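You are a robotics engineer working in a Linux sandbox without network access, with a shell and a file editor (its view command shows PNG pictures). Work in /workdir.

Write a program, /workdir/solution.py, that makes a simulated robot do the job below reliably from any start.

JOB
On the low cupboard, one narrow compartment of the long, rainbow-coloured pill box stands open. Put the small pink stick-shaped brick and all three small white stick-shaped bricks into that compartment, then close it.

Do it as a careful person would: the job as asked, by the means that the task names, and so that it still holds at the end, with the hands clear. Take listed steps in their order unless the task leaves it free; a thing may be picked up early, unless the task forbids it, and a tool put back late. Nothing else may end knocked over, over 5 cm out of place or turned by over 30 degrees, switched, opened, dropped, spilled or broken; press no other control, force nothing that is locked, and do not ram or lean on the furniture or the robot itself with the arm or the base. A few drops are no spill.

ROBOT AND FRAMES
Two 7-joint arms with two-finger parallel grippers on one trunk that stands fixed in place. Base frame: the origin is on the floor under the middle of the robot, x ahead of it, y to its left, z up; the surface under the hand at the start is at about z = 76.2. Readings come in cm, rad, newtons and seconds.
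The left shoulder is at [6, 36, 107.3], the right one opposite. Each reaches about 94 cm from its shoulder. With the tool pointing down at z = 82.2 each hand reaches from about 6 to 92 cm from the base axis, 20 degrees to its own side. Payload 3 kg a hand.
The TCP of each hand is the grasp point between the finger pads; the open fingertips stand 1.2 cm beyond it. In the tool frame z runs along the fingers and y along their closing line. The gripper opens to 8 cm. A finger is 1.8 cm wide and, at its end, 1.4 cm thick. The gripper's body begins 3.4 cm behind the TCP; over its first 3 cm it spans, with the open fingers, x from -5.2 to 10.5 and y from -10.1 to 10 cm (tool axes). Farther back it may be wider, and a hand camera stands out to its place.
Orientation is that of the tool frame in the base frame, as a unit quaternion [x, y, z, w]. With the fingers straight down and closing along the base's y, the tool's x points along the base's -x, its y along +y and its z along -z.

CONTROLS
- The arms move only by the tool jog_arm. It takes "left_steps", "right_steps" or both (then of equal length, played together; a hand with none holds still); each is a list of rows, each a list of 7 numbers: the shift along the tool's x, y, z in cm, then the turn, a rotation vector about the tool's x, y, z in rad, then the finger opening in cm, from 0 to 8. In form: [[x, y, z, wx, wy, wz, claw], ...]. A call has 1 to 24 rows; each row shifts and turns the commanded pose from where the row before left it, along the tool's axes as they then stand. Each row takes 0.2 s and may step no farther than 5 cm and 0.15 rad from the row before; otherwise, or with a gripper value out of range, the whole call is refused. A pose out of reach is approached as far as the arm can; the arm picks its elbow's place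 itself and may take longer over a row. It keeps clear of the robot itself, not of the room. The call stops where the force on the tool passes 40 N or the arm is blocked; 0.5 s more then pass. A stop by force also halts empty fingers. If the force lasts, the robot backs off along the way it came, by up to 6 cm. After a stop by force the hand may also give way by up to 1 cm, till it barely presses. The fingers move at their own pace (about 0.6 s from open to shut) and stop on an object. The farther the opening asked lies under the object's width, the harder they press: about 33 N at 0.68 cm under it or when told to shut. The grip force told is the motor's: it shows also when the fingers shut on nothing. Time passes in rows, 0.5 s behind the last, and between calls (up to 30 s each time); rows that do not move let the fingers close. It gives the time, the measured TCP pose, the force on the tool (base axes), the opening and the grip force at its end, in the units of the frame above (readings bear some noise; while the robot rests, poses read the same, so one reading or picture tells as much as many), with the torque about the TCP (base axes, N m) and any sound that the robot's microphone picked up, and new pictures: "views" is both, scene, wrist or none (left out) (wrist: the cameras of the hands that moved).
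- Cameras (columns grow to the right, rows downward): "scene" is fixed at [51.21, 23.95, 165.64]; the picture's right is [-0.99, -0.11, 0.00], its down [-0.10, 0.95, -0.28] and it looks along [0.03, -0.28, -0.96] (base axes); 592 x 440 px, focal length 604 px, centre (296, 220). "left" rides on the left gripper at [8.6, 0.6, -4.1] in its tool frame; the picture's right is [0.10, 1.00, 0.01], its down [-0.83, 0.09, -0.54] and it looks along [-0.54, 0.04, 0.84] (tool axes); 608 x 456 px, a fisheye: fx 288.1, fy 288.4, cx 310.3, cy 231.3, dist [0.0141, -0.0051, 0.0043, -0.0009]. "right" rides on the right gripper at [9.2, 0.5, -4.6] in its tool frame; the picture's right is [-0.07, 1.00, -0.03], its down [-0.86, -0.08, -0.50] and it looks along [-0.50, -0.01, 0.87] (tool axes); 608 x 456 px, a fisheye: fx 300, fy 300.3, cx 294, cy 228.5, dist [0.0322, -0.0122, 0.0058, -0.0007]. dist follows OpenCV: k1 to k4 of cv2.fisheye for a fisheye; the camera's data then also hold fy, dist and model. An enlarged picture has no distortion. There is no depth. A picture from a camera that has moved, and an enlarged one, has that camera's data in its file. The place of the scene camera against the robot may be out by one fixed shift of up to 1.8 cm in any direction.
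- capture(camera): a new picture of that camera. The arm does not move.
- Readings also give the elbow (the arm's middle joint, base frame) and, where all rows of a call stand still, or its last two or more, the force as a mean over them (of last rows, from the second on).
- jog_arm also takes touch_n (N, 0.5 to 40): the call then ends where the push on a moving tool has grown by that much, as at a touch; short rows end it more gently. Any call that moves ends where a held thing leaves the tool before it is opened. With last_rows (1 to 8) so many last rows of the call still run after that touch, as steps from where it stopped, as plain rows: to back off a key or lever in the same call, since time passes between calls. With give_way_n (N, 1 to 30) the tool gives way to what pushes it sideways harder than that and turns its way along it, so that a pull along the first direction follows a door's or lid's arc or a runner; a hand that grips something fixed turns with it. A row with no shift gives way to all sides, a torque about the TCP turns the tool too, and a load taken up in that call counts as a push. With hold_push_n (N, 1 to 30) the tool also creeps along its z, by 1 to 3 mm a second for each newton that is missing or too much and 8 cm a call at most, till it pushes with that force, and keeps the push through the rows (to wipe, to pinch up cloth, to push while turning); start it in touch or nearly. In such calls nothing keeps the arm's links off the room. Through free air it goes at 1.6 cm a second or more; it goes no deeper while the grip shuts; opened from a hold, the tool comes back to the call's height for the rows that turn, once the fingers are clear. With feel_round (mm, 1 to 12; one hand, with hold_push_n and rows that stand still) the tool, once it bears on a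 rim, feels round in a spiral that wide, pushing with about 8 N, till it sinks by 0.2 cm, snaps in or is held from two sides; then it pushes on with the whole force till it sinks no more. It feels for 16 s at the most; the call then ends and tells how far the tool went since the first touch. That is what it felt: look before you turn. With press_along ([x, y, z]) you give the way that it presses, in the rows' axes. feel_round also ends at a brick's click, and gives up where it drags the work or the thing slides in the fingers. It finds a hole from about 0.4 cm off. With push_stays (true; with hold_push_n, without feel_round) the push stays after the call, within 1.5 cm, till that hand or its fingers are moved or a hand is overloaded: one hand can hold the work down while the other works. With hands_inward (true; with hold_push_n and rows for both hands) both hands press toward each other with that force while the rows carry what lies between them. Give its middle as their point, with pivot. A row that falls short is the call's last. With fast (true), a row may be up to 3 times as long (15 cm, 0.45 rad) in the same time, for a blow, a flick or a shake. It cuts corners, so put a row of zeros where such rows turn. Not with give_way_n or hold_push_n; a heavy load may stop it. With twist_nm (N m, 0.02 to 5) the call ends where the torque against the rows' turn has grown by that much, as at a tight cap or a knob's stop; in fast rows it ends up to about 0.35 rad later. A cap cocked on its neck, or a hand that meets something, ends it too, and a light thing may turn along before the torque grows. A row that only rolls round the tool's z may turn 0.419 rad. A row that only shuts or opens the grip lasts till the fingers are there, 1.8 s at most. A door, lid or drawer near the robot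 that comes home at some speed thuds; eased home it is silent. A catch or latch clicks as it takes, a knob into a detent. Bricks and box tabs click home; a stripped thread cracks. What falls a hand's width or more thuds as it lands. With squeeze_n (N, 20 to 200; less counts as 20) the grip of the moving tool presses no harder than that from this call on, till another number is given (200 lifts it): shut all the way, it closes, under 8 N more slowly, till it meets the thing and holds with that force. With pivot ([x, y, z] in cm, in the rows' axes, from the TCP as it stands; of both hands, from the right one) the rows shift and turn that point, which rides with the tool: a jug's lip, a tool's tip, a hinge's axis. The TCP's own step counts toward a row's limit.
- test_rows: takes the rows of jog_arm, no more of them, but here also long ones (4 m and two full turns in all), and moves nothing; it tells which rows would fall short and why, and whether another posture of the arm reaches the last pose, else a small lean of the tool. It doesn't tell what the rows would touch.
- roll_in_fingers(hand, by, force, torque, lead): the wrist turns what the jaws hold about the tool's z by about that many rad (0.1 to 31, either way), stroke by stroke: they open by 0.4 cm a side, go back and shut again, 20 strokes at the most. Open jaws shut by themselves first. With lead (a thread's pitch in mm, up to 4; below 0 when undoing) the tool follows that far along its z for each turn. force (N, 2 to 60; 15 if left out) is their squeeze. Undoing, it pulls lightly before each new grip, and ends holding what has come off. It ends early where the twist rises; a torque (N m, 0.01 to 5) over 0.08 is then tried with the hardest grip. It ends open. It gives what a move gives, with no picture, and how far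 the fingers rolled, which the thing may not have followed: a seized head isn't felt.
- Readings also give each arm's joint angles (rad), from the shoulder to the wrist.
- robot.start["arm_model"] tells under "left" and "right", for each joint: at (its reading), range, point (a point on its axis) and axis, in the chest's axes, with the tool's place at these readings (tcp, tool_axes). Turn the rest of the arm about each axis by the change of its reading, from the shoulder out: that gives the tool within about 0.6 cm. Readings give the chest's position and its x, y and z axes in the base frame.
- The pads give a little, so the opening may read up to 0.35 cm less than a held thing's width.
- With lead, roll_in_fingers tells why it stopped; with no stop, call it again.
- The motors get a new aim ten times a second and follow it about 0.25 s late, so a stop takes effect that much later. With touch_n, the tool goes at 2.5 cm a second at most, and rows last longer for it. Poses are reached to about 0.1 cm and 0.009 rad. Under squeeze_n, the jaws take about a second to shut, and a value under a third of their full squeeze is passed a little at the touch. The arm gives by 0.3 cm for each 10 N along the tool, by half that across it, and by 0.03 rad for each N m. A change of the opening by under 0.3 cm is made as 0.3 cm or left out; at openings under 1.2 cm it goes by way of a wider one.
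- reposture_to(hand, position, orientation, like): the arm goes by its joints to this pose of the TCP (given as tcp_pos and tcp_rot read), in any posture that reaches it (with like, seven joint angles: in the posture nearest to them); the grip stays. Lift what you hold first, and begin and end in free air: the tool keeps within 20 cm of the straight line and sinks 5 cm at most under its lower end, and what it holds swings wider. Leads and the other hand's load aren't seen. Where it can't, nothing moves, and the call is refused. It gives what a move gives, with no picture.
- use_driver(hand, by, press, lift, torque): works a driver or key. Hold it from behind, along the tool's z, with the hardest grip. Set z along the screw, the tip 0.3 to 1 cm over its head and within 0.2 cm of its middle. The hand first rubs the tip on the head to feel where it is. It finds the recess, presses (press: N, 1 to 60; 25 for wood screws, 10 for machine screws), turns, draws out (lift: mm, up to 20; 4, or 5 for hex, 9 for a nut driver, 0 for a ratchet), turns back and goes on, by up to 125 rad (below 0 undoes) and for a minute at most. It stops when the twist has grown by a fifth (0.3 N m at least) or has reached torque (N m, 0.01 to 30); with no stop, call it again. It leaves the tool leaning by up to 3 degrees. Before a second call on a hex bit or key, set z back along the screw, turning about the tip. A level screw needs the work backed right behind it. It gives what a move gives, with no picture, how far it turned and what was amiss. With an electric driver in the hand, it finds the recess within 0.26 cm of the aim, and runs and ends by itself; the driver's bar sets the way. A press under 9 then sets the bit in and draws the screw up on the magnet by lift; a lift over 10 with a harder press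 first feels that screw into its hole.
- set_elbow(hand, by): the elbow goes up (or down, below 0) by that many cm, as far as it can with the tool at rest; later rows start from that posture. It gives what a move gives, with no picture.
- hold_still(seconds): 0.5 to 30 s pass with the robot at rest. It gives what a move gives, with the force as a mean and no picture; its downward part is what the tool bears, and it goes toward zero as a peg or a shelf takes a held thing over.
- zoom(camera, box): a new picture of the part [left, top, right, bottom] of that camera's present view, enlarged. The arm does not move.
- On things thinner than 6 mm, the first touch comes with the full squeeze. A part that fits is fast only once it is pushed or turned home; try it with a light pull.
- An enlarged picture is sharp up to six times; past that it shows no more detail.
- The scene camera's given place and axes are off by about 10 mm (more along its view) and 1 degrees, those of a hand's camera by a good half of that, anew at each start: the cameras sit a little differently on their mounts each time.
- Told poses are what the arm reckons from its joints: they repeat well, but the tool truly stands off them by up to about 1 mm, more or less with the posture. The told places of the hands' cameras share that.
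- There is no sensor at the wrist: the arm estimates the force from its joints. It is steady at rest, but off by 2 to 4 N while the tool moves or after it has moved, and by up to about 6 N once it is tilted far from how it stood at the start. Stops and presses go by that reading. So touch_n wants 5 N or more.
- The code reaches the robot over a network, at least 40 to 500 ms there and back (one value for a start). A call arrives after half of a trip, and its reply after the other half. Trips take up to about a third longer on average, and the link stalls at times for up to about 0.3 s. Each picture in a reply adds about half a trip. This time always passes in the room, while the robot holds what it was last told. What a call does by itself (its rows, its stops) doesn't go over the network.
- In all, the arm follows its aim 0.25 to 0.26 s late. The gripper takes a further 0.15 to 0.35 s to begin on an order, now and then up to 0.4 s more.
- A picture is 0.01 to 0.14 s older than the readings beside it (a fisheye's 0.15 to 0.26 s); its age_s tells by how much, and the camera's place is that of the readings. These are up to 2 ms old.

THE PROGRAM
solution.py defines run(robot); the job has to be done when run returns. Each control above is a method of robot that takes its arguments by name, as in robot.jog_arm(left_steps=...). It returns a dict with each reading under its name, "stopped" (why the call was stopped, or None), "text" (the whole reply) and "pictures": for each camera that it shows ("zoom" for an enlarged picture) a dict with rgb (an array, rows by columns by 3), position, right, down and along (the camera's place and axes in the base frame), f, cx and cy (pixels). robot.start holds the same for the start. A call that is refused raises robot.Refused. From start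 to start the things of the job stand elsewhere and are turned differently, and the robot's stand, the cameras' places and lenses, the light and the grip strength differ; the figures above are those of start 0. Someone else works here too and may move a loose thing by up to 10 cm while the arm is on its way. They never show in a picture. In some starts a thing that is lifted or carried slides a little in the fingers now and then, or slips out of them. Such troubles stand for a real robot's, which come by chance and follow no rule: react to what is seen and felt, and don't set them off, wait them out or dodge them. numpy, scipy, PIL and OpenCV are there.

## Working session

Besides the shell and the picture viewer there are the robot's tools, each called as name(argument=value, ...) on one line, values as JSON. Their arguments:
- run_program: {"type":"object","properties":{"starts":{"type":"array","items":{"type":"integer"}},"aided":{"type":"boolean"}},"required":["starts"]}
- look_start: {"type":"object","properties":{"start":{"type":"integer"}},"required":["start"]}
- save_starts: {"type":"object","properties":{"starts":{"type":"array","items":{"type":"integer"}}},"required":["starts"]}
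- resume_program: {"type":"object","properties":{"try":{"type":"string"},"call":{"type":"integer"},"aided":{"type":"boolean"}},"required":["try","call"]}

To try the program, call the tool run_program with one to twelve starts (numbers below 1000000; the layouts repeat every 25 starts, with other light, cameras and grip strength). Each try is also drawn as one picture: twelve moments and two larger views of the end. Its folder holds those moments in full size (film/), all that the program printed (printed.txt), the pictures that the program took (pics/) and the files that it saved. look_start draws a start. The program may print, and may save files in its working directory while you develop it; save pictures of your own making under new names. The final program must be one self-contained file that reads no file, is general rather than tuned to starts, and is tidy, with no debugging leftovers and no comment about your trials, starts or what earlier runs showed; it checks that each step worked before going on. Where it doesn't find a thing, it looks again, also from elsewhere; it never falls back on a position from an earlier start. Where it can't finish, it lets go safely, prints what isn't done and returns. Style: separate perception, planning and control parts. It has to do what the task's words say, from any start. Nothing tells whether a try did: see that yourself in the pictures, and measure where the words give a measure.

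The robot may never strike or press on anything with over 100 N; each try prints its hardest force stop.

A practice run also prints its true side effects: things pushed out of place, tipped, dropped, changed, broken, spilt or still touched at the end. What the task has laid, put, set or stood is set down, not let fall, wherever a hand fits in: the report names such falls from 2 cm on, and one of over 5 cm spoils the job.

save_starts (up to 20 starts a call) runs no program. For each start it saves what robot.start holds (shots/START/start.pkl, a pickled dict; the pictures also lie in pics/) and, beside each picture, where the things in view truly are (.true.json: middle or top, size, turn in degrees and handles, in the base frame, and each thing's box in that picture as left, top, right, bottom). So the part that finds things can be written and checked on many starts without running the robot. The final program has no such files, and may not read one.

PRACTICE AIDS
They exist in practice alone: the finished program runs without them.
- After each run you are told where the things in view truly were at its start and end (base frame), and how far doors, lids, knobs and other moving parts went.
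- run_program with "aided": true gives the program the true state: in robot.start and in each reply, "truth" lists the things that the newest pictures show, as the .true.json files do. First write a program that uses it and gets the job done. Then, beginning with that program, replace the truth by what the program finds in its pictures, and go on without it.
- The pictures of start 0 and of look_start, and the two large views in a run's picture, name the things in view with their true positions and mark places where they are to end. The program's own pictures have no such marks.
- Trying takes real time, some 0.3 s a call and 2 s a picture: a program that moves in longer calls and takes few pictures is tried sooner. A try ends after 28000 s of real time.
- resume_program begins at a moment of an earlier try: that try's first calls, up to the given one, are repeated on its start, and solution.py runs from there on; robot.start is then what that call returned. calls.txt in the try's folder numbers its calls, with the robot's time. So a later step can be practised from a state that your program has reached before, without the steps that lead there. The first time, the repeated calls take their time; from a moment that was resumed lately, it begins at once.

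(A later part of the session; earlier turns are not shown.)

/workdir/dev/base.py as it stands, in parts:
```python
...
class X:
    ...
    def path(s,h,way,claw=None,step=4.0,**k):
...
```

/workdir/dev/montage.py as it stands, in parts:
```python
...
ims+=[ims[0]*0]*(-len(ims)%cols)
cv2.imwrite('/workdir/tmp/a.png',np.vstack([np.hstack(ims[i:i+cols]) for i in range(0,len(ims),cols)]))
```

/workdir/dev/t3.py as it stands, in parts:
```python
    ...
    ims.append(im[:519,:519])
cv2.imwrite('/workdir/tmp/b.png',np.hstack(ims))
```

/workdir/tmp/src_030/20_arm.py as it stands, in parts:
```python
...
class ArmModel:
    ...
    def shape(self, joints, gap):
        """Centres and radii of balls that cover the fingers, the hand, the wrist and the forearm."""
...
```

run_program(starts=[3001,3027,3060,3092,3122,3148,3150,3187,3209,3231,3265,3295])

```text
start 3001: the program ran to its end; ended at 343 s after 146 calls; force stops 0; side effects: none; picture: runs/030_start3001/film.png
truly, at the start (base frame, cm): four-stud brick middle [53.4, 14.0, 75.8], turned 152.0 degrees; parts box top [69.9, 6.7, 75.6], turned 143.0 degrees; four-stud brick middle [85.3, 3.0, 75.8], turned 77.0 degrees; four-stud brick middle [77.9, -7.0, 75.8], turned -138.0 degrees; four-stud brick middle [61.7, 4.0, 75.8], turned 142.0 degrees; flip middle [67.9, 4.0, 79.6], turned to 125.0 degrees (shut 0.0, open 125.0); lid middle [87.0, -22.6, 92.2], turned -77.0 degrees; flip middle [63.7, 11.5, 77.9], turned to -0.0 degrees (shut 0.0, open 125.0); glass storage jar middle [87.0, -22.6, 83.7], turned -77.0 degrees; wide brick middle [57.7, 33.2, 76.2], turned 155.0 degrees; closed brick ring middle [67.5, 20.4, 75.8], turned -55.0 degrees; flip middle [65.8, 9.9, 77.9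], turned to -0.0 degrees (shut 0.0, open 125.0); three-stud brick middle [59.3, 35.2, 76.2], turned 128.0 degrees; square brick middle [54.6, 35.5, 76.2], turned 132.0 degrees; wide brick middle [60.7, 37.0, 76.2], turned 148.0 degrees; flip middle [67.9, 8.4, 77.9], turned to -0.0 degrees (shut 0.0, open 125.0)
truly, at the end (base frame, cm): four-stud brick middle [70.3, 6.6, 76.2], turned 54.0 degrees; parts box top [70.0, 6.8, 75.6], turned 143.0 degrees; four-stud brick middle [70.0, 6.7, 76.8], turned 54.0 degrees; four-stud brick middle [70.6, 6.3, 76.7], turned 53.0 degrees; four-stud brick middle [69.6, 7.2, 76.2], turned -127.0 degrees; flip middle [70.0, 6.8, 77.9], turned to -0.0 degrees (shut 0.0, open 125.0)
truly, parts that move: flip turns from 0 (shut) to 125 (open) degrees: 125 at the start, 125 to 125 on the way, 125 at the end; flip turns from 0 (shut) to 125 (open) degrees: -0 at the start, -0 to -0 on the way, -0 at the end; flip turns from 0 (shut) to 125 (open) degrees: -0 at the start, -0 to -0 on the way, -0 at the end; flip turns from 0 (shut) to 125 (open) degrees: -0 at the start, -0 to -0 on the way, -0 at the end; flip turns from 0 (shut) to 125 (open) degrees: -0 at the start, -0 to -0 on the way, -0 at the end; flip turns from 0 (shut) to 125 (open) degrees: -0 at the start, -0 to -0 on the way, -0 at the end; kitchen scale tare button slides from 0 (shut) to 2 (open) mm: -0 at the start, -0 to -0 on the way, -0 at the end; flip turns from 0 (shut) to 125 (open) degrees: -0 at the start, -0 to -0 on the way, -0 at the end
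The four bricks are in the compartment and its lid is shut.

start 3027: the program ran to its end; ended at 302 s after 160 calls; force stops 0; side effects: none; picture: runs/030_start3027/film.png
truly, at the start (base frame, cm): four-stud brick middle [64.2, 11.3, 76.3], turned 172.0 degrees; parts box top [48.9, 2.2, 76.1], turned 85.0 degrees; four-stud brick middle [49.0, 19.3, 76.3], turned -146.0 degrees; four-stud brick middle [66.4, -23.0, 76.3], turned -162.0 degrees; four-stud brick middle [55.7, 4.9, 76.3], turned 84.0 degrees; flip middle [45.5, 2.5, 80.1], turned to 125.0 degrees (shut 0.0, open 125.0); lid middle [59.7, -34.8, 92.7], turned -106.0 degrees; glass storage jar middle [59.7, -34.8, 84.2], turned -106.0 degrees; flip middle [48.3, -5.6, 78.4], turned to -0.0 degrees (shut 0.0, open 125.0); flip middle [48.5, -3.0, 78.4], turned to -0.0 degrees (shut 0.0, open 125.0); kitchen scale middle [61.3, 30.3, 76.9], turned -107.0 degrees; flip middle [48.8, -0.4, 78.4], turned to -0.0 degrees (shut 0.0, open 125.0); kitchen scale tare button middle [51.5, 27.6, 77.9], slid to -0.0 (shut 0.0, open 0.2); pill box middle [48.9, 2.2, 77.1], turned 85.0 degrees; flip middle [49.2, 4.8, 78.4], turned to -0.0 degrees (shut 0.0, open 125.0); square brick middle [78.4, 27.9, 76.7], turned 74.0 degrees
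truly, at the end (base frame, cm): four-stud brick middle [48.9, 1.3, 76.7], turned -6.0 degrees; parts box top [49.0, 2.2, 76.1], turned 85.0 degrees; four-stud brick middle [49.1, 2.8, 76.7], turned 176.0 degrees; four-stud brick middle [49.1, 2.9, 77.3], turned -6.0 degrees; four-stud brick middle [49.1, 2.0, 76.7], turned -6.0 degrees; flip middle [49.1, 2.2, 78.4], turned to -0.0 degrees (shut 0.0, open 125.0); lid middle [59.7, -34.8, 92.7], turned -106.0 degrees
truly, parts that move: flip turns from 0 (shut) to 125 (open) degrees: 125 at the start, 125 to 125 on the way, 125 at the end; flip turns from 0 (shut) to 125 (open) degrees: -0 at the start, -0 to -0 on the way, -0 at the end; flip turns from 0 (shut) to 125 (open) degrees: -0 at the start, -0 to -0 on the way, -0 at the end; flip turns from 0 (shut) to 125 (open) degrees: -0 at the start, -0 to -0 on the way, -0 at the end; kitchen scale tare button slides from 0 (shut) to 2 (open) mm: -0 at the start, -0 to -0 on the way, -0 at the end; flip turns from 0 (shut) to 125 (open) degrees: -0 at the start, -0 to -0 on the way, -0 at the end; flip turns from 0 (shut) to 125 (open) degrees: -0 at the start, -0 to -0 on the way, -0 at the end; flip turns from 0 (shut) to 125 (open) degrees: -0 at the start, -0 to -0 on the way, -0 at the end
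Looking again: a pink brick is not where it was seen
The four bricks are in the compartment and its lid is shut.

start 3060: the program ran to its end; ended at 281 s after 136 calls; force stops 0; side effects: none; picture: runs/030_start3060/film.png
truly, at the start (base frame, cm): four-stud brick middle [68.0, -26.0, 77.2], turned -40.0 degrees; parts box top [56.5, 8.0, 77.0], turned 58.0 degrees; four-stud brick middle [65.6, 24.9, 77.2], turned 149.0 degrees; four-stud brick middle [39.6, -20.1, 77.2], turned -76.0 degrees; four-stud brick middle [46.8, 9.6, 77.2], turned 92.0 degrees; flip middle [53.6, 9.8, 81.0], turned to 125.0 degrees (shut 0.0, open 125.0); lid middle [53.2, -25.6, 93.6], turned -105.0 degrees; glass storage jar middle [53.2, -25.6, 85.1], turned -105.0 degrees; square brick middle [68.5, -14.4, 77.6], turned 87.0 degrees; three-stud brick middle [71.3, -14.5, 77.6], turned 82.0 degrees; six-stud brick middle [73.6, -14.4, 77.6], turned 98.0 degrees; sorting tray middle [71.0, -11.4, 78.0], turned 92.0 degrees; four-stud brick middle [68.5, -8.6, 77.6], turned 88.0 degrees; six-stud brick middle [70.9, -8.4, 77.6], turned 96.0 degrees; four-stud brick middle [73.6, -8.3, 77.6], turned 100.0 degrees; flip middle [52.4, 1.3, 79.3], turned to -0.0 degrees (shut 0.0, open 125.0)
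truly, at the end (base frame, cm): four-stud brick middle [57.1, 8.3, 78.2], turned -34.0 degrees; parts box top [56.5, 7.9, 77.0], turned 58.0 degrees; four-stud brick middle [56.3, 7.5, 77.6], turned -29.0 degrees; four-stud brick middle [57.0, 8.2, 77.6], turned -28.0 degrees; four-stud brick middle [56.3, 7.0, 78.2], turned -32.0 degrees; flip middle [56.6, 7.9, 79.3], turned to -0.0 degrees (shut 0.0, open 125.0); lid middle [53.2, -25.6, 93.6], turned -105.0 degrees
truly, parts that move: flip turns from 0 (shut) to 125 (open) degrees: 125 at the start, 125 to 125 on the way, 125 at the end; flip turns from 0 (shut) to 125 (open) degrees: -0 at the start, -0 to -0 on the way, -0 at the end; flip turns from 0 (shut) to 125 (open) degrees: -0 at the start, -0 to -0 on the way, -0 at the end; flip turns from 0 (shut) to 125 (open) degrees: -0 at the start, -0 to -0 on the way, -0 at the end; flip turns from 0 (shut) to 125 (open) degrees: -0 at the start, -0 to -0 on the way, -0 at the end; flip turns from 0 (shut) to 125 (open) degrees: -0 at the start, -0 to -0 on the way, -0 at the end; flip turns from 0 (shut) to 125 (open) degrees: -0 at the start, -0 to -0 on the way, -0 at the end; flip turns from 0 (shut) to 125 (open) degrees: -0 at the start, -0 to -0 on the way, -0 at the end
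The four bricks are in the compartment and its lid is shut.

start 3092: the program ran to its end; ended at 221 s after 124 calls; force stops 0; side effects: none; picture: runs/030_start3092/film.png
truly, at the start (base frame, cm): four-stud brick middle [38.6, -28.0, 75.5], turned 60.0 degrees; parts box top [47.0, -36.1, 75.3], turned 68.0 degrees; four-stud brick middle [36.8, -46.3, 75.5], turned 170.0 degrees; four-stud brick middle [43.4, -51.5, 75.5], turned -20.0 degrees; four-stud brick middle [37.5, -35.3, 75.5], turned 88.0 degrees; flip middle [43.8, -34.8, 79.3], turned to 125.0 degrees (shut 0.0, open 125.0); flip middle [44.1, -43.4, 77.6], turned to -0.0 degrees (shut 0.0, open 125.0); lid middle [42.8, -72.3, 91.9], turned -86.0 degrees; flip middle [45.1, -41.0, 77.6], turned to -0.0 degrees (shut 0.0, open 125.0); flip middle [46.1, -38.6, 77.6], turned to -0.0 degrees (shut 0.0, open 125.0); flip middle [48.0, -33.8, 77.6], turned to -0.0 degrees (shut 0.0, open 125.0); four-stud brick middle [57.7, -55.0, 75.9], turned 84.0 degrees; pill box middle [47.0, -36.1, 76.3], turned 68.0 degrees; six-stud brick middle [60.0, -55.1, 75.9], turned 92.0 degrees; flip middle [49.0, -31.4, 77.6], turned to -0.0 degrees (shut 0.0, open 125.0); brick roof slab middle [57.7, -40.2, 75.5], turned -86.0 degrees
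truly, at the end (base frame, cm): four-stud brick middle [46.7, -37.0, 76.5], turned -23.0 degrees; parts box top [47.1, -36.2, 75.3], turned 67.0 degrees; four-stud brick middle [47.4, -35.8, 75.9], turned 157.0 degrees; four-stud brick middle [46.9, -36.1, 76.5], turned 162.0 degrees; flip middle [47.2, -36.3, 77.6], turned to -0.0 degrees (shut 0.0, open 125.0); lid middle [42.8, -72.3, 91.9], turned -86.0 degrees; glass storage jar middle [42.8, -72.3, 83.4], turned -86.0 degrees; flip middle [44.2, -43.5, 77.6], turned to -0.0 degrees (shut 0.0, open 125.0); flip middle [45.2, -41.1, 77.6], turned to -0.0 degrees (shut 0.0, open 125.0); square brick middle [57.2, -60.8, 75.9], turned 82.0 degrees; four-stud brick middle [57.7, -55.0, 75.9], turned 84.0 degrees; flip middle [46.2, -38.7, 77.6], turned to -0.0 degrees (shut 0.0, open 125.0); three-stud brick middle [60.0, -61.2, 75.9], turned 78.0 degrees; sorting tray middle [60.0, -58.1, 76.3], turned 88.0 degrees; six-stud brick middle [60.0, -55.1, 75.9], turned 92.0 degrees
truly, parts that move: flip turns from 0 (shut) to 125 (open) degrees: 125 at the start, 125 to 125 on the way, 125 at the end; flip turns from 0 (shut) to 125 (open) degrees: -0 at the start, -0 to -0 on the way, -0 at the end; flip turns from 0 (shut) to 125 (open) degrees: -0 at the start, -0 to -0 on the way, -0 at the end; flip turns from 0 (shut) to 125 (open) degrees: -0 at the start, -0 to -0 on the way, -0 at the end; flip turns from 0 (shut) to 125 (open) degrees: -0 at the start, -0 to -0 on the way, -0 at the end; flip turns from 0 (shut) to 125 (open) degrees: -0 at the start, -0 to -0 on the way, -0 at the end; kitchen scale tare button slides from 0 (shut) to 2 (open) mm: -0 at the start, -0 to -0 on the way, -0 at the end; flip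 turns from 0 (shut) to 125 (open) degrees: -0 at the start, -0 to -0 on the way, -0 at the end
The four bricks are in the compartment and its lid is shut.

start 3122: the program ran to its end; ended at 306 s after 136 calls; force stops 0; side effects: none; picture: runs/030_start3122/film.png
truly, at the start (base frame, cm): four-stud brick middle [43.7, -4.4, 76.9], turned -167.0 degrees; parts box top [51.7, 15.4, 76.8], turned 92.0 degrees; four-stud brick middle [41.5, 23.0, 76.9], turned -27.0 degrees; four-stud brick middle [66.9, -26.3, 76.9], turned 116.0 degrees; four-stud brick middle [44.8, 9.7, 76.9], turned 85.0 degrees; flip middle [48.3, 15.3, 80.7], turned to 125.0 degrees (shut 0.0, open 125.0); lid middle [38.9, -21.2, 93.3], turned -84.0 degrees; square brick middle [63.1, -16.9, 77.3], turned 79.0 degrees; four-stud brick middle [63.9, -11.1, 77.3], turned 81.0 degrees; sorting tray middle [66.0, -14.3, 77.7], turned 85.0 degrees; six-stud brick middle [66.3, -11.3, 77.3], turned 89.0 degrees; three-stud brick middle [65.9, -17.4, 77.3], turned 75.0 degrees; six-stud brick middle [68.2, -17.6, 77.3], turned 90.0 degrees; four-stud brick middle [69.0, -11.6, 77.3], turned 92.0 degrees; glass storage jar middle [38.9, -21.2, 84.8], turned -84.0 degrees; brick roof slab middle [62.7, 0.2, 76.9], turned -86.0 degrees
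truly, at the end (base frame, cm): four-stud brick middle [52.0, 14.5, 77.3], turned 2.0 degrees; parts box top [51.8, 15.4, 76.8], turned 92.0 degrees; four-stud brick middle [52.0, 15.3, 77.3], turned -175.0 degrees; four-stud brick middle [51.9, 16.0, 78.0], turned 1.0 degrees; flip middle [51.9, 15.4, 79.0], turned to -0.0 degrees (shut 0.0, open 125.0); lid middle [38.9, -21.2, 93.3], turned -84.0 degrees; glass storage jar middle [38.9, -21.2, 84.8], turned -84.0 degrees
truly, parts that move: flip turns from 0 (shut) to 125 (open) degrees: 125 at the start, -0 to 125 on the way, -0 at the end; flip turns from 0 (shut) to 125 (open) degrees: 125 at the start, 125 to 125 on the way, 125 at the end; flip turns from 0 (shut) to 125 (open) degrees: -0 at the start, -0 to -0 on the way, -0 at the end; flip turns from 0 (shut) to 125 (open) degrees: -0 at the start, -0 to -0 on the way, -0 at the end; flip turns from 0 (shut) to 125 (open) degrees: -0 at the start, -0 to -0 on the way, -0 at the end; kitchen scale tare button slides from 0 (shut) to 2 (open) mm: -0 at the start, -0 to -0 on the way, -0 at the end; flip turns from 0 (shut) to 125 (open) degrees: -0 at the start, -0 to -0 on the way, -0 at the end; flip turns from 0 (shut) to 125 (open) degrees: -0 at the start, -0 to -0 on the way, -0 at the end
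The four bricks are in the compartment and its lid is shut.

start 3148: the program ran to its end; ended at 305 s after 142 calls; force stops 0; side effects: none; picture: runs/030_start3148/film.png
truly, at the start (base frame, cm): four-stud brick middle [75.2, -20.6, 76.0], turned 91.0 degrees; parts box top [76.7, 11.1, 75.9], turned -56.0 degrees; four-stud brick middle [83.6, 21.4, 76.0], turned 115.0 degrees; four-stud brick middle [71.5, -12.2, 76.0], turned -10.0 degrees; four-stud brick middle [64.9, 5.4, 76.0], turned 129.0 degrees; flip middle [79.5, 13.0, 79.8], turned to 125.0 degrees (shut 0.0, open 125.0); lid middle [86.5, -26.5, 92.5], turned -13.0 degrees; kitchen scale middle [50.0, 26.4, 76.6], turned -50.0 degrees; kitchen scale tare button middle [46.9, 16.6, 77.7], slid to -0.0 (shut 0.0, open 0.2); glass storage jar middle [86.5, -26.5, 83.9], turned -13.0 degrees; wide brick middle [62.5, 40.6, 76.4], turned 121.0 degrees; square brick middle [65.0, 37.7, 76.4], turned 119.0 degrees; wide brick middle [67.5, 34.7, 76.4], turned 142.0 degrees; wide brick middle [64.7, 42.1, 76.4], turned 133.0 degrees; square brick middle [67.0, 39.0, 76.4], turned 117.0 degrees; sorting tray middle [67.0, 39.2, 76.8], turned 129.0 degrees
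truly, at the end (base frame, cm): four-stud brick middle [76.3, 11.5, 77.0], turned -146.0 degrees; parts box top [76.7, 11.0, 75.9], turned -55.0 degrees; four-stud brick middle [76.7, 10.7, 77.0], turned -145.0 degrees; four-stud brick middle [76.8, 10.7, 76.4], turned 33.0 degrees; four-stud brick middle [76.2, 11.7, 76.4], turned -143.0 degrees; flip middle [76.6, 11.0, 78.2], turned to -0.0 degrees (shut 0.0, open 125.0)
truly, parts that move: flip turns from 0 (shut) to 125 (open) degrees: 125 at the start, -0 to 125 on the way, -0 at the end; kitchen scale tare button slides from 0 (shut) to 2 (open) mm: -0 at the start, -0 to -0 on the way, -0 at the end; flip turns from 0 (shut) to 125 (open) degrees: 125 at the start, 125 to 125 on the way, 125 at the end; flip turns from 0 (shut) to 125 (open) degrees: -0 at the start, -0 to -0 on the way, -0 at the end; flip turns from 0 (shut) to 125 (open) degrees: -0 at the start, -0 to -0 on the way, -0 at the end; flip turns from 0 (shut) to 125 (open) degrees: -0 at the start, -0 to -0 on the way, -0 at the end; flip turns from 0 (shut) to 125 (open) degrees: -0 at the start, -0 to -0 on the way, -0 at the end; flip turns from 0 (shut) to 125 (open) degrees: -0 at the start, -0 to -0 on the way, -0 at the end
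The four bricks are in the compartment and its lid is shut.

start 3150: the program ran to its end; ended at 317 s after 165 calls; force stops 0; side effects: none; picture: runs/030_start3150/film.png
truly, at the start (base frame, cm): four-stud brick middle [66.4, -11.5, 76.4], turned -97.0 degrees; parts box top [57.6, 9.8, 76.3], turned -70.0 degrees; four-stud brick middle [42.7, 20.3, 76.4], turned -117.0 degrees; four-stud brick middle [75.5, 3.1, 76.4], turned 163.0 degrees; four-stud brick middle [47.7, 13.1, 76.4], turned 96.0 degrees; flip middle [60.8, 11.0, 80.2], turned to 125.0 degrees (shut 0.0, open 125.0); lid middle [51.5, -16.9, 92.9], turned -130.0 degrees; glass storage jar middle [51.5, -16.9, 84.3], turned -130.0 degrees; flip middle [54.8, 17.1, 78.6], turned to -0.0 degrees (shut 0.0, open 125.0); flip middle [55.7, 14.7, 78.6], turned to -0.0 degrees (shut 0.0, open 125.0); flip middle [56.6, 12.3, 78.6], turned to -0.0 degrees (shut 0.0, open 125.0); wide brick middle [65.9, 36.2, 76.8], turned 109.0 degrees; kitchen scale middle [48.9, 42.0, 77.0], turned -91.0 degrees; closed brick ring middle [69.3, 25.7, 76.4], turned -34.0 degrees; three-stud brick middle [68.5, 36.5, 76.8], turned 82.0 degrees; square brick middle [65.5, 40.1, 76.8], turned 86.0 degrees
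truly, at the end (base frame, cm): four-stud brick middle [58.1, 9.4, 76.9], turned 27.0 degrees; parts box top [57.6, 9.9, 76.3], turned -70.0 degrees; four-stud brick middle [57.5, 9.9, 76.9], turned -153.0 degrees; four-stud brick middle [56.9, 10.5, 77.4], turned -159.0 degrees; four-stud brick middle [57.1, 10.5, 76.8], turned 26.0 degrees; flip middle [57.5, 9.8, 78.6], turned to -0.0 degrees (shut 0.0, open 125.0); lid middle [51.5, -16.9, 92.9], turned -130.0 degrees
truly, parts that move: flip turns from 0 (shut) to 125 (open) degrees: 125 at the start, -0 to 125 on the way, -0 at the end; flip turns from 0 (shut) to 125 (open) degrees: -0 at the start, -0 to -0 on the way, -0 at the end; flip turns from 0 (shut) to 125 (open) degrees: -0 at the start, -0 to -0 on the way, -0 at the end; flip turns from 0 (shut) to 125 (open) degrees: -0 at the start, -0 to -0 on the way, -0 at the end; kitchen scale tare button slides from 0 (shut) to 2 (open) mm: -0 at the start, -0 to -0 on the way, -0 at the end; flip turns from 0 (shut) to 125 (open) degrees: -0 at the start, -0 to -0 on the way, -0 at the end; flip turns from 0 (shut) to 125 (open) degrees: -0 at the start, -0 to -0 on the way, -0 at the end; flip turns from 0 (shut) to 125 (open) degrees: -0 at the start, -0 to -0 on the way, -0 at the end
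Looking again: a white brick is not where it was seen
The four bricks are in the compartment and its lid is shut.

start 3187: the program ran to its end; ended at 290 s after 134 calls; force stops 0; side effects: none; picture: runs/030_start3187/film.png
truly, at the start (base frame, cm): four-stud brick middle [72.2, 18.3, 75.8], turned -151.0 degrees; parts box top [61.3, 14.4, 75.6], turned -88.0 degrees; four-stud brick middle [56.5, 18.4, 75.8], turned -106.0 degrees; four-stud brick middle [70.5, -16.9, 75.8], turned -115.0 degrees; four-stud brick middle [49.2, 17.0, 75.8], turned 91.0 degrees; flip middle [64.7, 14.5, 79.6], turned to 125.0 degrees (shut 0.0, open 125.0); lid middle [45.6, -17.5, 92.2], turned -90.0 degrees; kitchen scale tare button middle [43.7, 40.1, 77.4], slid to -0.0 (shut 0.0, open 0.2); glass storage jar middle [45.6, -17.5, 83.7], turned -90.0 degrees; kitchen scale middle [51.9, 46.2, 76.4], turned -86.0 degrees; flip middle [60.9, 22.2, 77.9], turned to -0.0 degrees (shut 0.0, open 125.0); flip middle [61.0, 19.6, 77.9], turned to -0.0 degrees (shut 0.0, open 125.0); square brick middle [70.5, -7.3, 76.2], turned 86.0 degrees; flip middle [61.1, 17.0, 77.9], turned to -0.0 degrees (shut 0.0, open 125.0); three-stud brick middle [73.3, -7.5, 76.2], turned 81.0 degrees; wide brick middle [69.1, 38.8, 76.2], turned 105.0 degrees
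truly, at the end (base frame, cm): four-stud brick middle [61.1, 14.8, 76.8], turned 170.0 degrees; parts box top [61.3, 14.4, 75.6], turned -88.0 degrees; four-stud brick middle [61.2, 13.5, 76.2], turned -178.0 degrees; four-stud brick middle [61.1, 14.2, 76.2], turned -179.0 degrees; four-stud brick middle [61.1, 14.9, 76.2], turned 0.0 degrees; flip middle [61.2, 14.3, 77.9], turned to -0.0 degrees (shut 0.0, open 125.0); lid middle [45.6, -17.5, 92.2], turned -90.0 degrees
truly, parts that move: flip turns from 0 (shut) to 125 (open) degrees: 125 at the start, -0 to 125 on the way, -0 at the end; kitchen scale tare button slides from 0 (shut) to 2 (open) mm: -0 at the start, -0 to -0 on the way, -0 at the end; flip turns from 0 (shut) to 125 (open) degrees: -0 at the start, -0 to -0 on the way, -0 at the end; flip turns from 0 (shut) to 125 (open) degrees: -0 at the start, -0 to -0 on the way, -0 at the end; flip turns from 0 (shut) to 125 (open) degrees: -0 at the start, -0 to -0 on the way, -0 at the end; flip turns from 0 (shut) to 125 (open) degrees: -0 at the start, -0 to -0 on the way, -0 at the end; flip turns from 0 (shut) to 125 (open) degrees: -0 at the start, -0 to -0 on the way, -0 at the end; flip turns from 0 (shut) to 125 (open) degrees: -0 at the start, -0 to -0 on the way, -0 at the end
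The four bricks are in the compartment and its lid is shut.

start 3209: the program ran to its end; ended at 399 s after 198 calls; force stops 0; side effects: none; picture: runs/030_start3209/film.png
truly, at the start (base frame, cm): four-stud brick middle [65.5, -20.9, 76.2], turned 103.0 degrees; parts box top [60.2, 13.9, 76.1], turned -85.0 degrees; four-stud brick middle [40.6, 17.6, 76.2], turned 105.0 degrees; four-stud brick middle [56.4, 4.4, 76.2], turned -104.0 degrees; four-stud brick middle [48.6, 10.0, 76.2], turned 92.0 degrees; flip middle [63.6, 14.2, 80.0], turned to 125.0 degrees (shut 0.0, open 125.0); lid middle [53.6, -23.8, 92.6], turned -81.0 degrees; glass storage jar middle [53.6, -23.8, 84.1], turned -81.0 degrees; flip middle [59.4, 21.7, 78.3], turned to -0.0 degrees (shut 0.0, open 125.0); square brick middle [70.3, -14.0, 76.6], turned 87.0 degrees; four-stud brick middle [70.3, -8.1, 76.6], turned 88.0 degrees; kitchen scale middle [49.3, 37.0, 76.8], turned -88.0 degrees; flip middle [59.7, 19.1, 78.3], turned to -0.0 degrees (shut 0.0, open 125.0); three-stud brick middle [73.2, -14.1, 76.6], turned 82.0 degrees; wide brick middle [68.1, 32.1, 76.6], turned 106.0 degrees; square brick middle [67.8, 35.9, 76.6], turned 82.0 degrees
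truly, at the end (base frame, cm): four-stud brick middle [60.1, 13.3, 77.2], turned 5.0 degrees; parts box top [60.2, 13.9, 76.1], turned -85.0 degrees; four-stud brick middle [60.2, 13.4, 76.6], turned 5.0 degrees; four-stud brick middle [59.9, 14.2, 77.2], turned -179.0 degrees; flip middle [60.1, 13.9, 78.3], turned to -0.0 degrees (shut 0.0, open 125.0); lid middle [53.6, -23.8, 92.6], turned -81.0 degrees
truly, parts that move: flip turns from 0 (shut) to 125 (open) degrees: 125 at the start, -0 to 125 on the way, -0 at the end; flip turns from 0 (shut) to 125 (open) degrees: -0 at the start, -0 to -0 on the way, -0 at the end; flip turns from 0 (shut) to 125 (open) degrees: -0 at the start, -0 to -0 on the way, -0 at the end; flip turns from 0 (shut) to 125 (open) degrees: -0 at the start, -0 to -0 on the way, -0 at the end; kitchen scale tare button slides from 0 (shut) to 2 (open) mm: -0 at the start, -0 to -0 on the way, -0 at the end; flip turns from 0 (shut) to 125 (open) degrees: -0 at the start, -0 to -0 on the way, -0 at the end; flip turns from 0 (shut) to 125 (open) degrees: -0 at the start, -0 to -0 on the way, -0 at the end; flip turns from 0 (shut) to 125 (open) degrees: -0 at the start, -0 to -0 on the way, -0 at the end
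Looking again: a white brick is not where it was seen
Looking again: the right hand stopped short: stopped in row 12 (right hand): the held thing left the tool; the commanded pose is now the measured one
The four bricks are in the compartment and its lid is shut.

start 3231: the program ran to its end; ended at 265 s after 128 calls; force stops 0; side effects: none; picture: runs/030_start3231/film.png
truly, at the start (base frame, cm): four-stud brick middle [41.8, -2.6, 75.5], turned -166.0 degrees; parts box top [74.4, 2.3, 75.3], turned 31.0 degrees; four-stud brick middle [66.1, 4.9, 75.5], turned 34.0 degrees; four-stud brick middle [61.4, -1.4, 75.5], turned 67.0 degrees; four-stud brick middle [66.5, 10.4, 75.5], turned 45.0 degrees; flip middle [72.6, 5.2, 79.3], turned to 125.0 degrees (shut 0.0, open 125.0); lid middle [45.0, -19.0, 91.9], turned -150.0 degrees; glass storage jar middle [45.0, -19.0, 83.4], turned -150.0 degrees; three-stud brick middle [65.1, -24.0, 75.9], turned 34.0 degrees; square brick middle [63.3, -21.8, 75.9], turned 39.0 degrees; six-stud brick middle [66.8, -25.6, 75.9], turned 50.0 degrees; sorting tray middle [67.2, -21.7, 76.3], turned 45.0 degrees; six-stud brick middle [69.3, -19.5, 75.9], turned 48.0 degrees; four-stud brick middle [67.6, -17.9, 75.9], turned 41.0 degrees; four-stud brick middle [71.2, -21.5, 75.9], turned 52.0 degrees; flip middle [67.7, -1.8, 77.6], turned to -0.0 degrees (shut 0.0, open 125.0)
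truly, at the end (base frame, cm): four-stud brick middle [74.3, 1.8, 76.5], turned 123.0 degrees; parts box top [74.5, 2.3, 75.3], turned 31.0 degrees; four-stud brick middle [75.0, 2.5, 75.9], turned -59.0 degrees; four-stud brick middle [73.9, 2.0, 75.9], turned 120.0 degrees; four-stud brick middle [74.8, 2.4, 76.5], turned -60.0 degrees; flip middle [74.5, 2.2, 77.6], turned to -0.0 degrees (shut 0.0, open 125.0); lid middle [45.0, -19.0, 91.9], turned -150.0 degrees
truly, parts that move: flip turns from 0 (shut) to 125 (open) degrees: 125 at the start, 125 to 125 on the way, 125 at the end; flip turns from 0 (shut) to 125 (open) degrees: -0 at the start, -0 to -0 on the way, -0 at the end; flip turns from 0 (shut) to 125 (open) degrees: 125 at the start, -0 to 125 on the way, -0 at the end; flip turns from 0 (shut) to 125 (open) degrees: -0 at the start, -0 to -0 on the way, -0 at the end; kitchen scale tare button slides from 0 (shut) to 2 (open) mm: -0 at the start, -0 to -0 on the way, -0 at the end; flip turns from 0 (shut) to 125 (open) degrees: -0 at the start, -0 to -0 on the way, -0 at the end; flip turns from 0 (shut) to 125 (open) degrees: -0 at the start, -0 to -0 on the way, -0 at the end; flip turns from 0 (shut) to 125 (open) degrees: -0 at the start, -0 to -0 on the way, -0 at the end
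The four bricks are in the compartment and its lid is shut.

start 3265: the program ran to its end; ended at 262 s after 121 calls; force stops 0; side effects: none; picture: runs/030_start3265/film.png
truly, at the start (base frame, cm): four-stud brick middle [55.8, 12.0, 75.5], turned 95.0 degrees; parts box top [68.7, 3.7, 75.4], turned 166.0 degrees; four-stud brick middle [78.2, -14.5, 75.5], turned -100.0 degrees; four-stud brick middle [77.1, -9.4, 75.5], turned -27.0 degrees; four-stud brick middle [57.3, -0.8, 75.5], turned 136.0 degrees; flip middle [67.9, 0.4, 79.3], turned to 125.0 degrees (shut 0.0, open 125.0); three-stud brick middle [57.9, 30.5, 75.9], turned 122.0 degrees; wide brick middle [56.1, 28.6, 75.9], turned 150.0 degrees; wide brick middle [59.4, 32.2, 75.9], turned 143.0 degrees; square brick middle [55.1, 32.8, 75.9], turned 124.0 degrees; square brick middle [53.2, 31.2, 75.9], turned 126.0 degrees; sorting tray middle [55.1, 33.0, 76.3], turned 136.0 degrees; square brick middle [56.7, 34.8, 75.9], turned 123.0 degrees; wide brick middle [52.4, 35.6, 75.9], turned 140.0 degrees; wide brick middle [50.4, 33.8, 75.9], turned 129.0 degrees; four-stud brick middle [54.1, 37.5, 75.9], turned 135.0 degrees
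truly, at the end (base frame, cm): parts box top [68.8, 3.8, 75.4], turned 166.0 degrees; four-stud brick middle [68.7, 3.8, 76.0], turned 75.0 degrees; four-stud brick middle [69.7, 3.8, 75.9], turned 77.0 degrees; flip middle [68.8, 3.9, 77.6], turned to -0.0 degrees (shut 0.0, open 125.0)
truly, parts that move: flip turns from 0 (shut) to 125 (open) degrees: 125 at the start, -0 to 125 on the way, -0 at the end; flip turns from 0 (shut) to 125 (open) degrees: 125 at the start, -0 to 125 on the way, -0 at the end; kitchen scale tare button slides from 0 (shut) to 2 (open) mm: -0 at the start, -0 to -0 on the way, -0 at the end; flip turns from 0 (shut) to 125 (open) degrees: -0 at the start, -0 to -0 on the way, -0 at the end; flip turns from 0 (shut) to 125 (open) degrees: -0 at the start, -0 to -0 on the way, -0 at the end; flip turns from 0 (shut) to 125 (open) degrees: -0 at the start, -0 to -0 on the way, -0 at the end; flip turns from 0 (shut) to 125 (open) degrees: -0 at the start, -0 to -0 on the way, -0 at the end; flip turns from 0 (shut) to 125 (open) degrees: -0 at the start, -0 to -0 on the way, -0 at the end
The four bricks are in the compartment and its lid is shut.

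start 3295: the program ran to its end; ended at 228 s after 127 calls; force stops 0; side effects: none; picture: runs/030_start3295/film.png
truly, at the start (base frame, cm): four-stud brick middle [47.2, 17.9, 76.8], turned -147.0 degrees; parts box top [56.4, -7.0, 76.6], turned 0.0 degrees; four-stud brick middle [56.4, 18.3, 76.8], turned 52.0 degrees; four-stud brick middle [55.3, -20.0, 76.8], turned -130.0 degrees; four-stud brick middle [52.9, 6.2, 76.8], turned 84.0 degrees; flip middle [56.3, -3.6, 80.6], turned to 125.0 degrees (shut 0.0, open 125.0); lid middle [55.5, -32.4, 93.2], turned -94.0 degrees; glass storage jar middle [55.5, -32.4, 84.7], turned -94.0 degrees; kitchen scale tare button middle [51.7, 32.9, 78.4], slid to -0.0 (shut 0.0, open 0.2); flip middle [53.8, -7.1, 78.9], turned to -0.0 degrees (shut 0.0, open 125.0); flip middle [51.2, -7.1, 78.9], turned to -0.0 degrees (shut 0.0, open 125.0); flip middle [48.6, -7.2, 78.9], turned to -0.0 degrees (shut 0.0, open 125.0); flip middle [59.0, -7.1, 78.9], turned to -0.0 degrees (shut 0.0, open 125.0); flip middle [61.6, -7.1, 78.9], turned to -0.0 degrees (shut 0.0, open 125.0); kitchen scale middle [60.7, 37.7, 77.4], turned -94.0 degrees; pill box middle [56.4, -7.0, 77.6], turned 0.0 degrees
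truly, at the end (base frame, cm): four-stud brick middle [56.0, -7.0, 77.2], turned -82.0 degrees; parts box top [56.4, -7.0, 76.6], turned 0.0 degrees; four-stud brick middle [56.8, -6.9, 77.2], turned 94.0 degrees; four-stud brick middle [57.2, -7.2, 77.8], turned 90.0 degrees; four-stud brick middle [56.0, -7.1, 77.9], turned 83.0 degrees; flip middle [56.4, -7.1, 78.9], turned to -0.0 degrees (shut 0.0, open 125.0)
truly, parts that move: flip turns from 0 (shut) to 125 (open) degrees: 125 at the start, 125 to 125 on the way, 125 at the end; kitchen scale tare button slides from 0 (shut) to 2 (open) mm: -0 at the start, -0 to -0 on the way, -0 at the end; flip turns from 0 (shut) to 125 (open) degrees: -0 at the start, -0 to -0 on the way, -0 at the end; flip turns from 0 (shut) to 125 (open) degrees: -0 at the start, -0 to -0 on the way, -0 at the end; flip turns from 0 (shut) to 125 (open) degrees: -0 at the start, -0 to -0 on the way, -0 at the end; flip turns from 0 (shut) to 125 (open) degrees: -0 at the start, -0 to -0 on the way, -0 at the end; flip turns from 0 (shut) to 125 (open) degrees: -0 at the start, -0 to -0 on the way, -0 at the end; flip turns from 0 (shut) to 125 (open) degrees: -0 at the start, -0 to -0 on the way, -0 at the end
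The four bricks are in the compartment and its lid is shut.
```

```bash
cd /workdir && cat > tmp/ends.py <<'E'
import sys,glob,os,cv2,numpy as np
def files(r): return sorted(glob.glob(f'/workdir/runs/{r}/pics/*.png'),key=lambda f:int(os.path.basename(f).split('_')[0]))
def tile(f,label,S):
    im=cv2.imread(f); h,w=im.shape[:2]; k=S/max(h,w); im=cv2.resize(im,None,fx=k,fy=k,interpolation=cv2.INTER_CUBIC)
    im=np.clip(im*min(3,230/np.percentile(im,99.5)),0,255).astype(np.uint8)
    o=np.zeros((S,S,3),np.uint8); o[:im.shape[0],:im.shape[1]]=im[:S,:S]; cv2.putText(o,label,(4,16),0,.5,(0,255,0),1); return o
def grid(T,c):
    T=T+[T[0]*0]*(-len(T)%c); return np.vstack([np.hstack(T[i:i+c]) for i in range(0,len(T),c)])
runs=sorted(os.path.basename(d) for d in glob.glob('/workdir/runs/030_*'))
cv2.imwrite('/workdir/tmp/a.png',grid([tile(files(r)[-1],r,400) for r in runs],4))
sel=['030_start'+s for s in('3092','3122','3209','3265')]
cv2.imwrite('/workdir/tmp/b.png',grid([tile(files(r)[-2],r,800) for r in sel],2))
E
python tmp/ends.py
```

```text
(no output)
```

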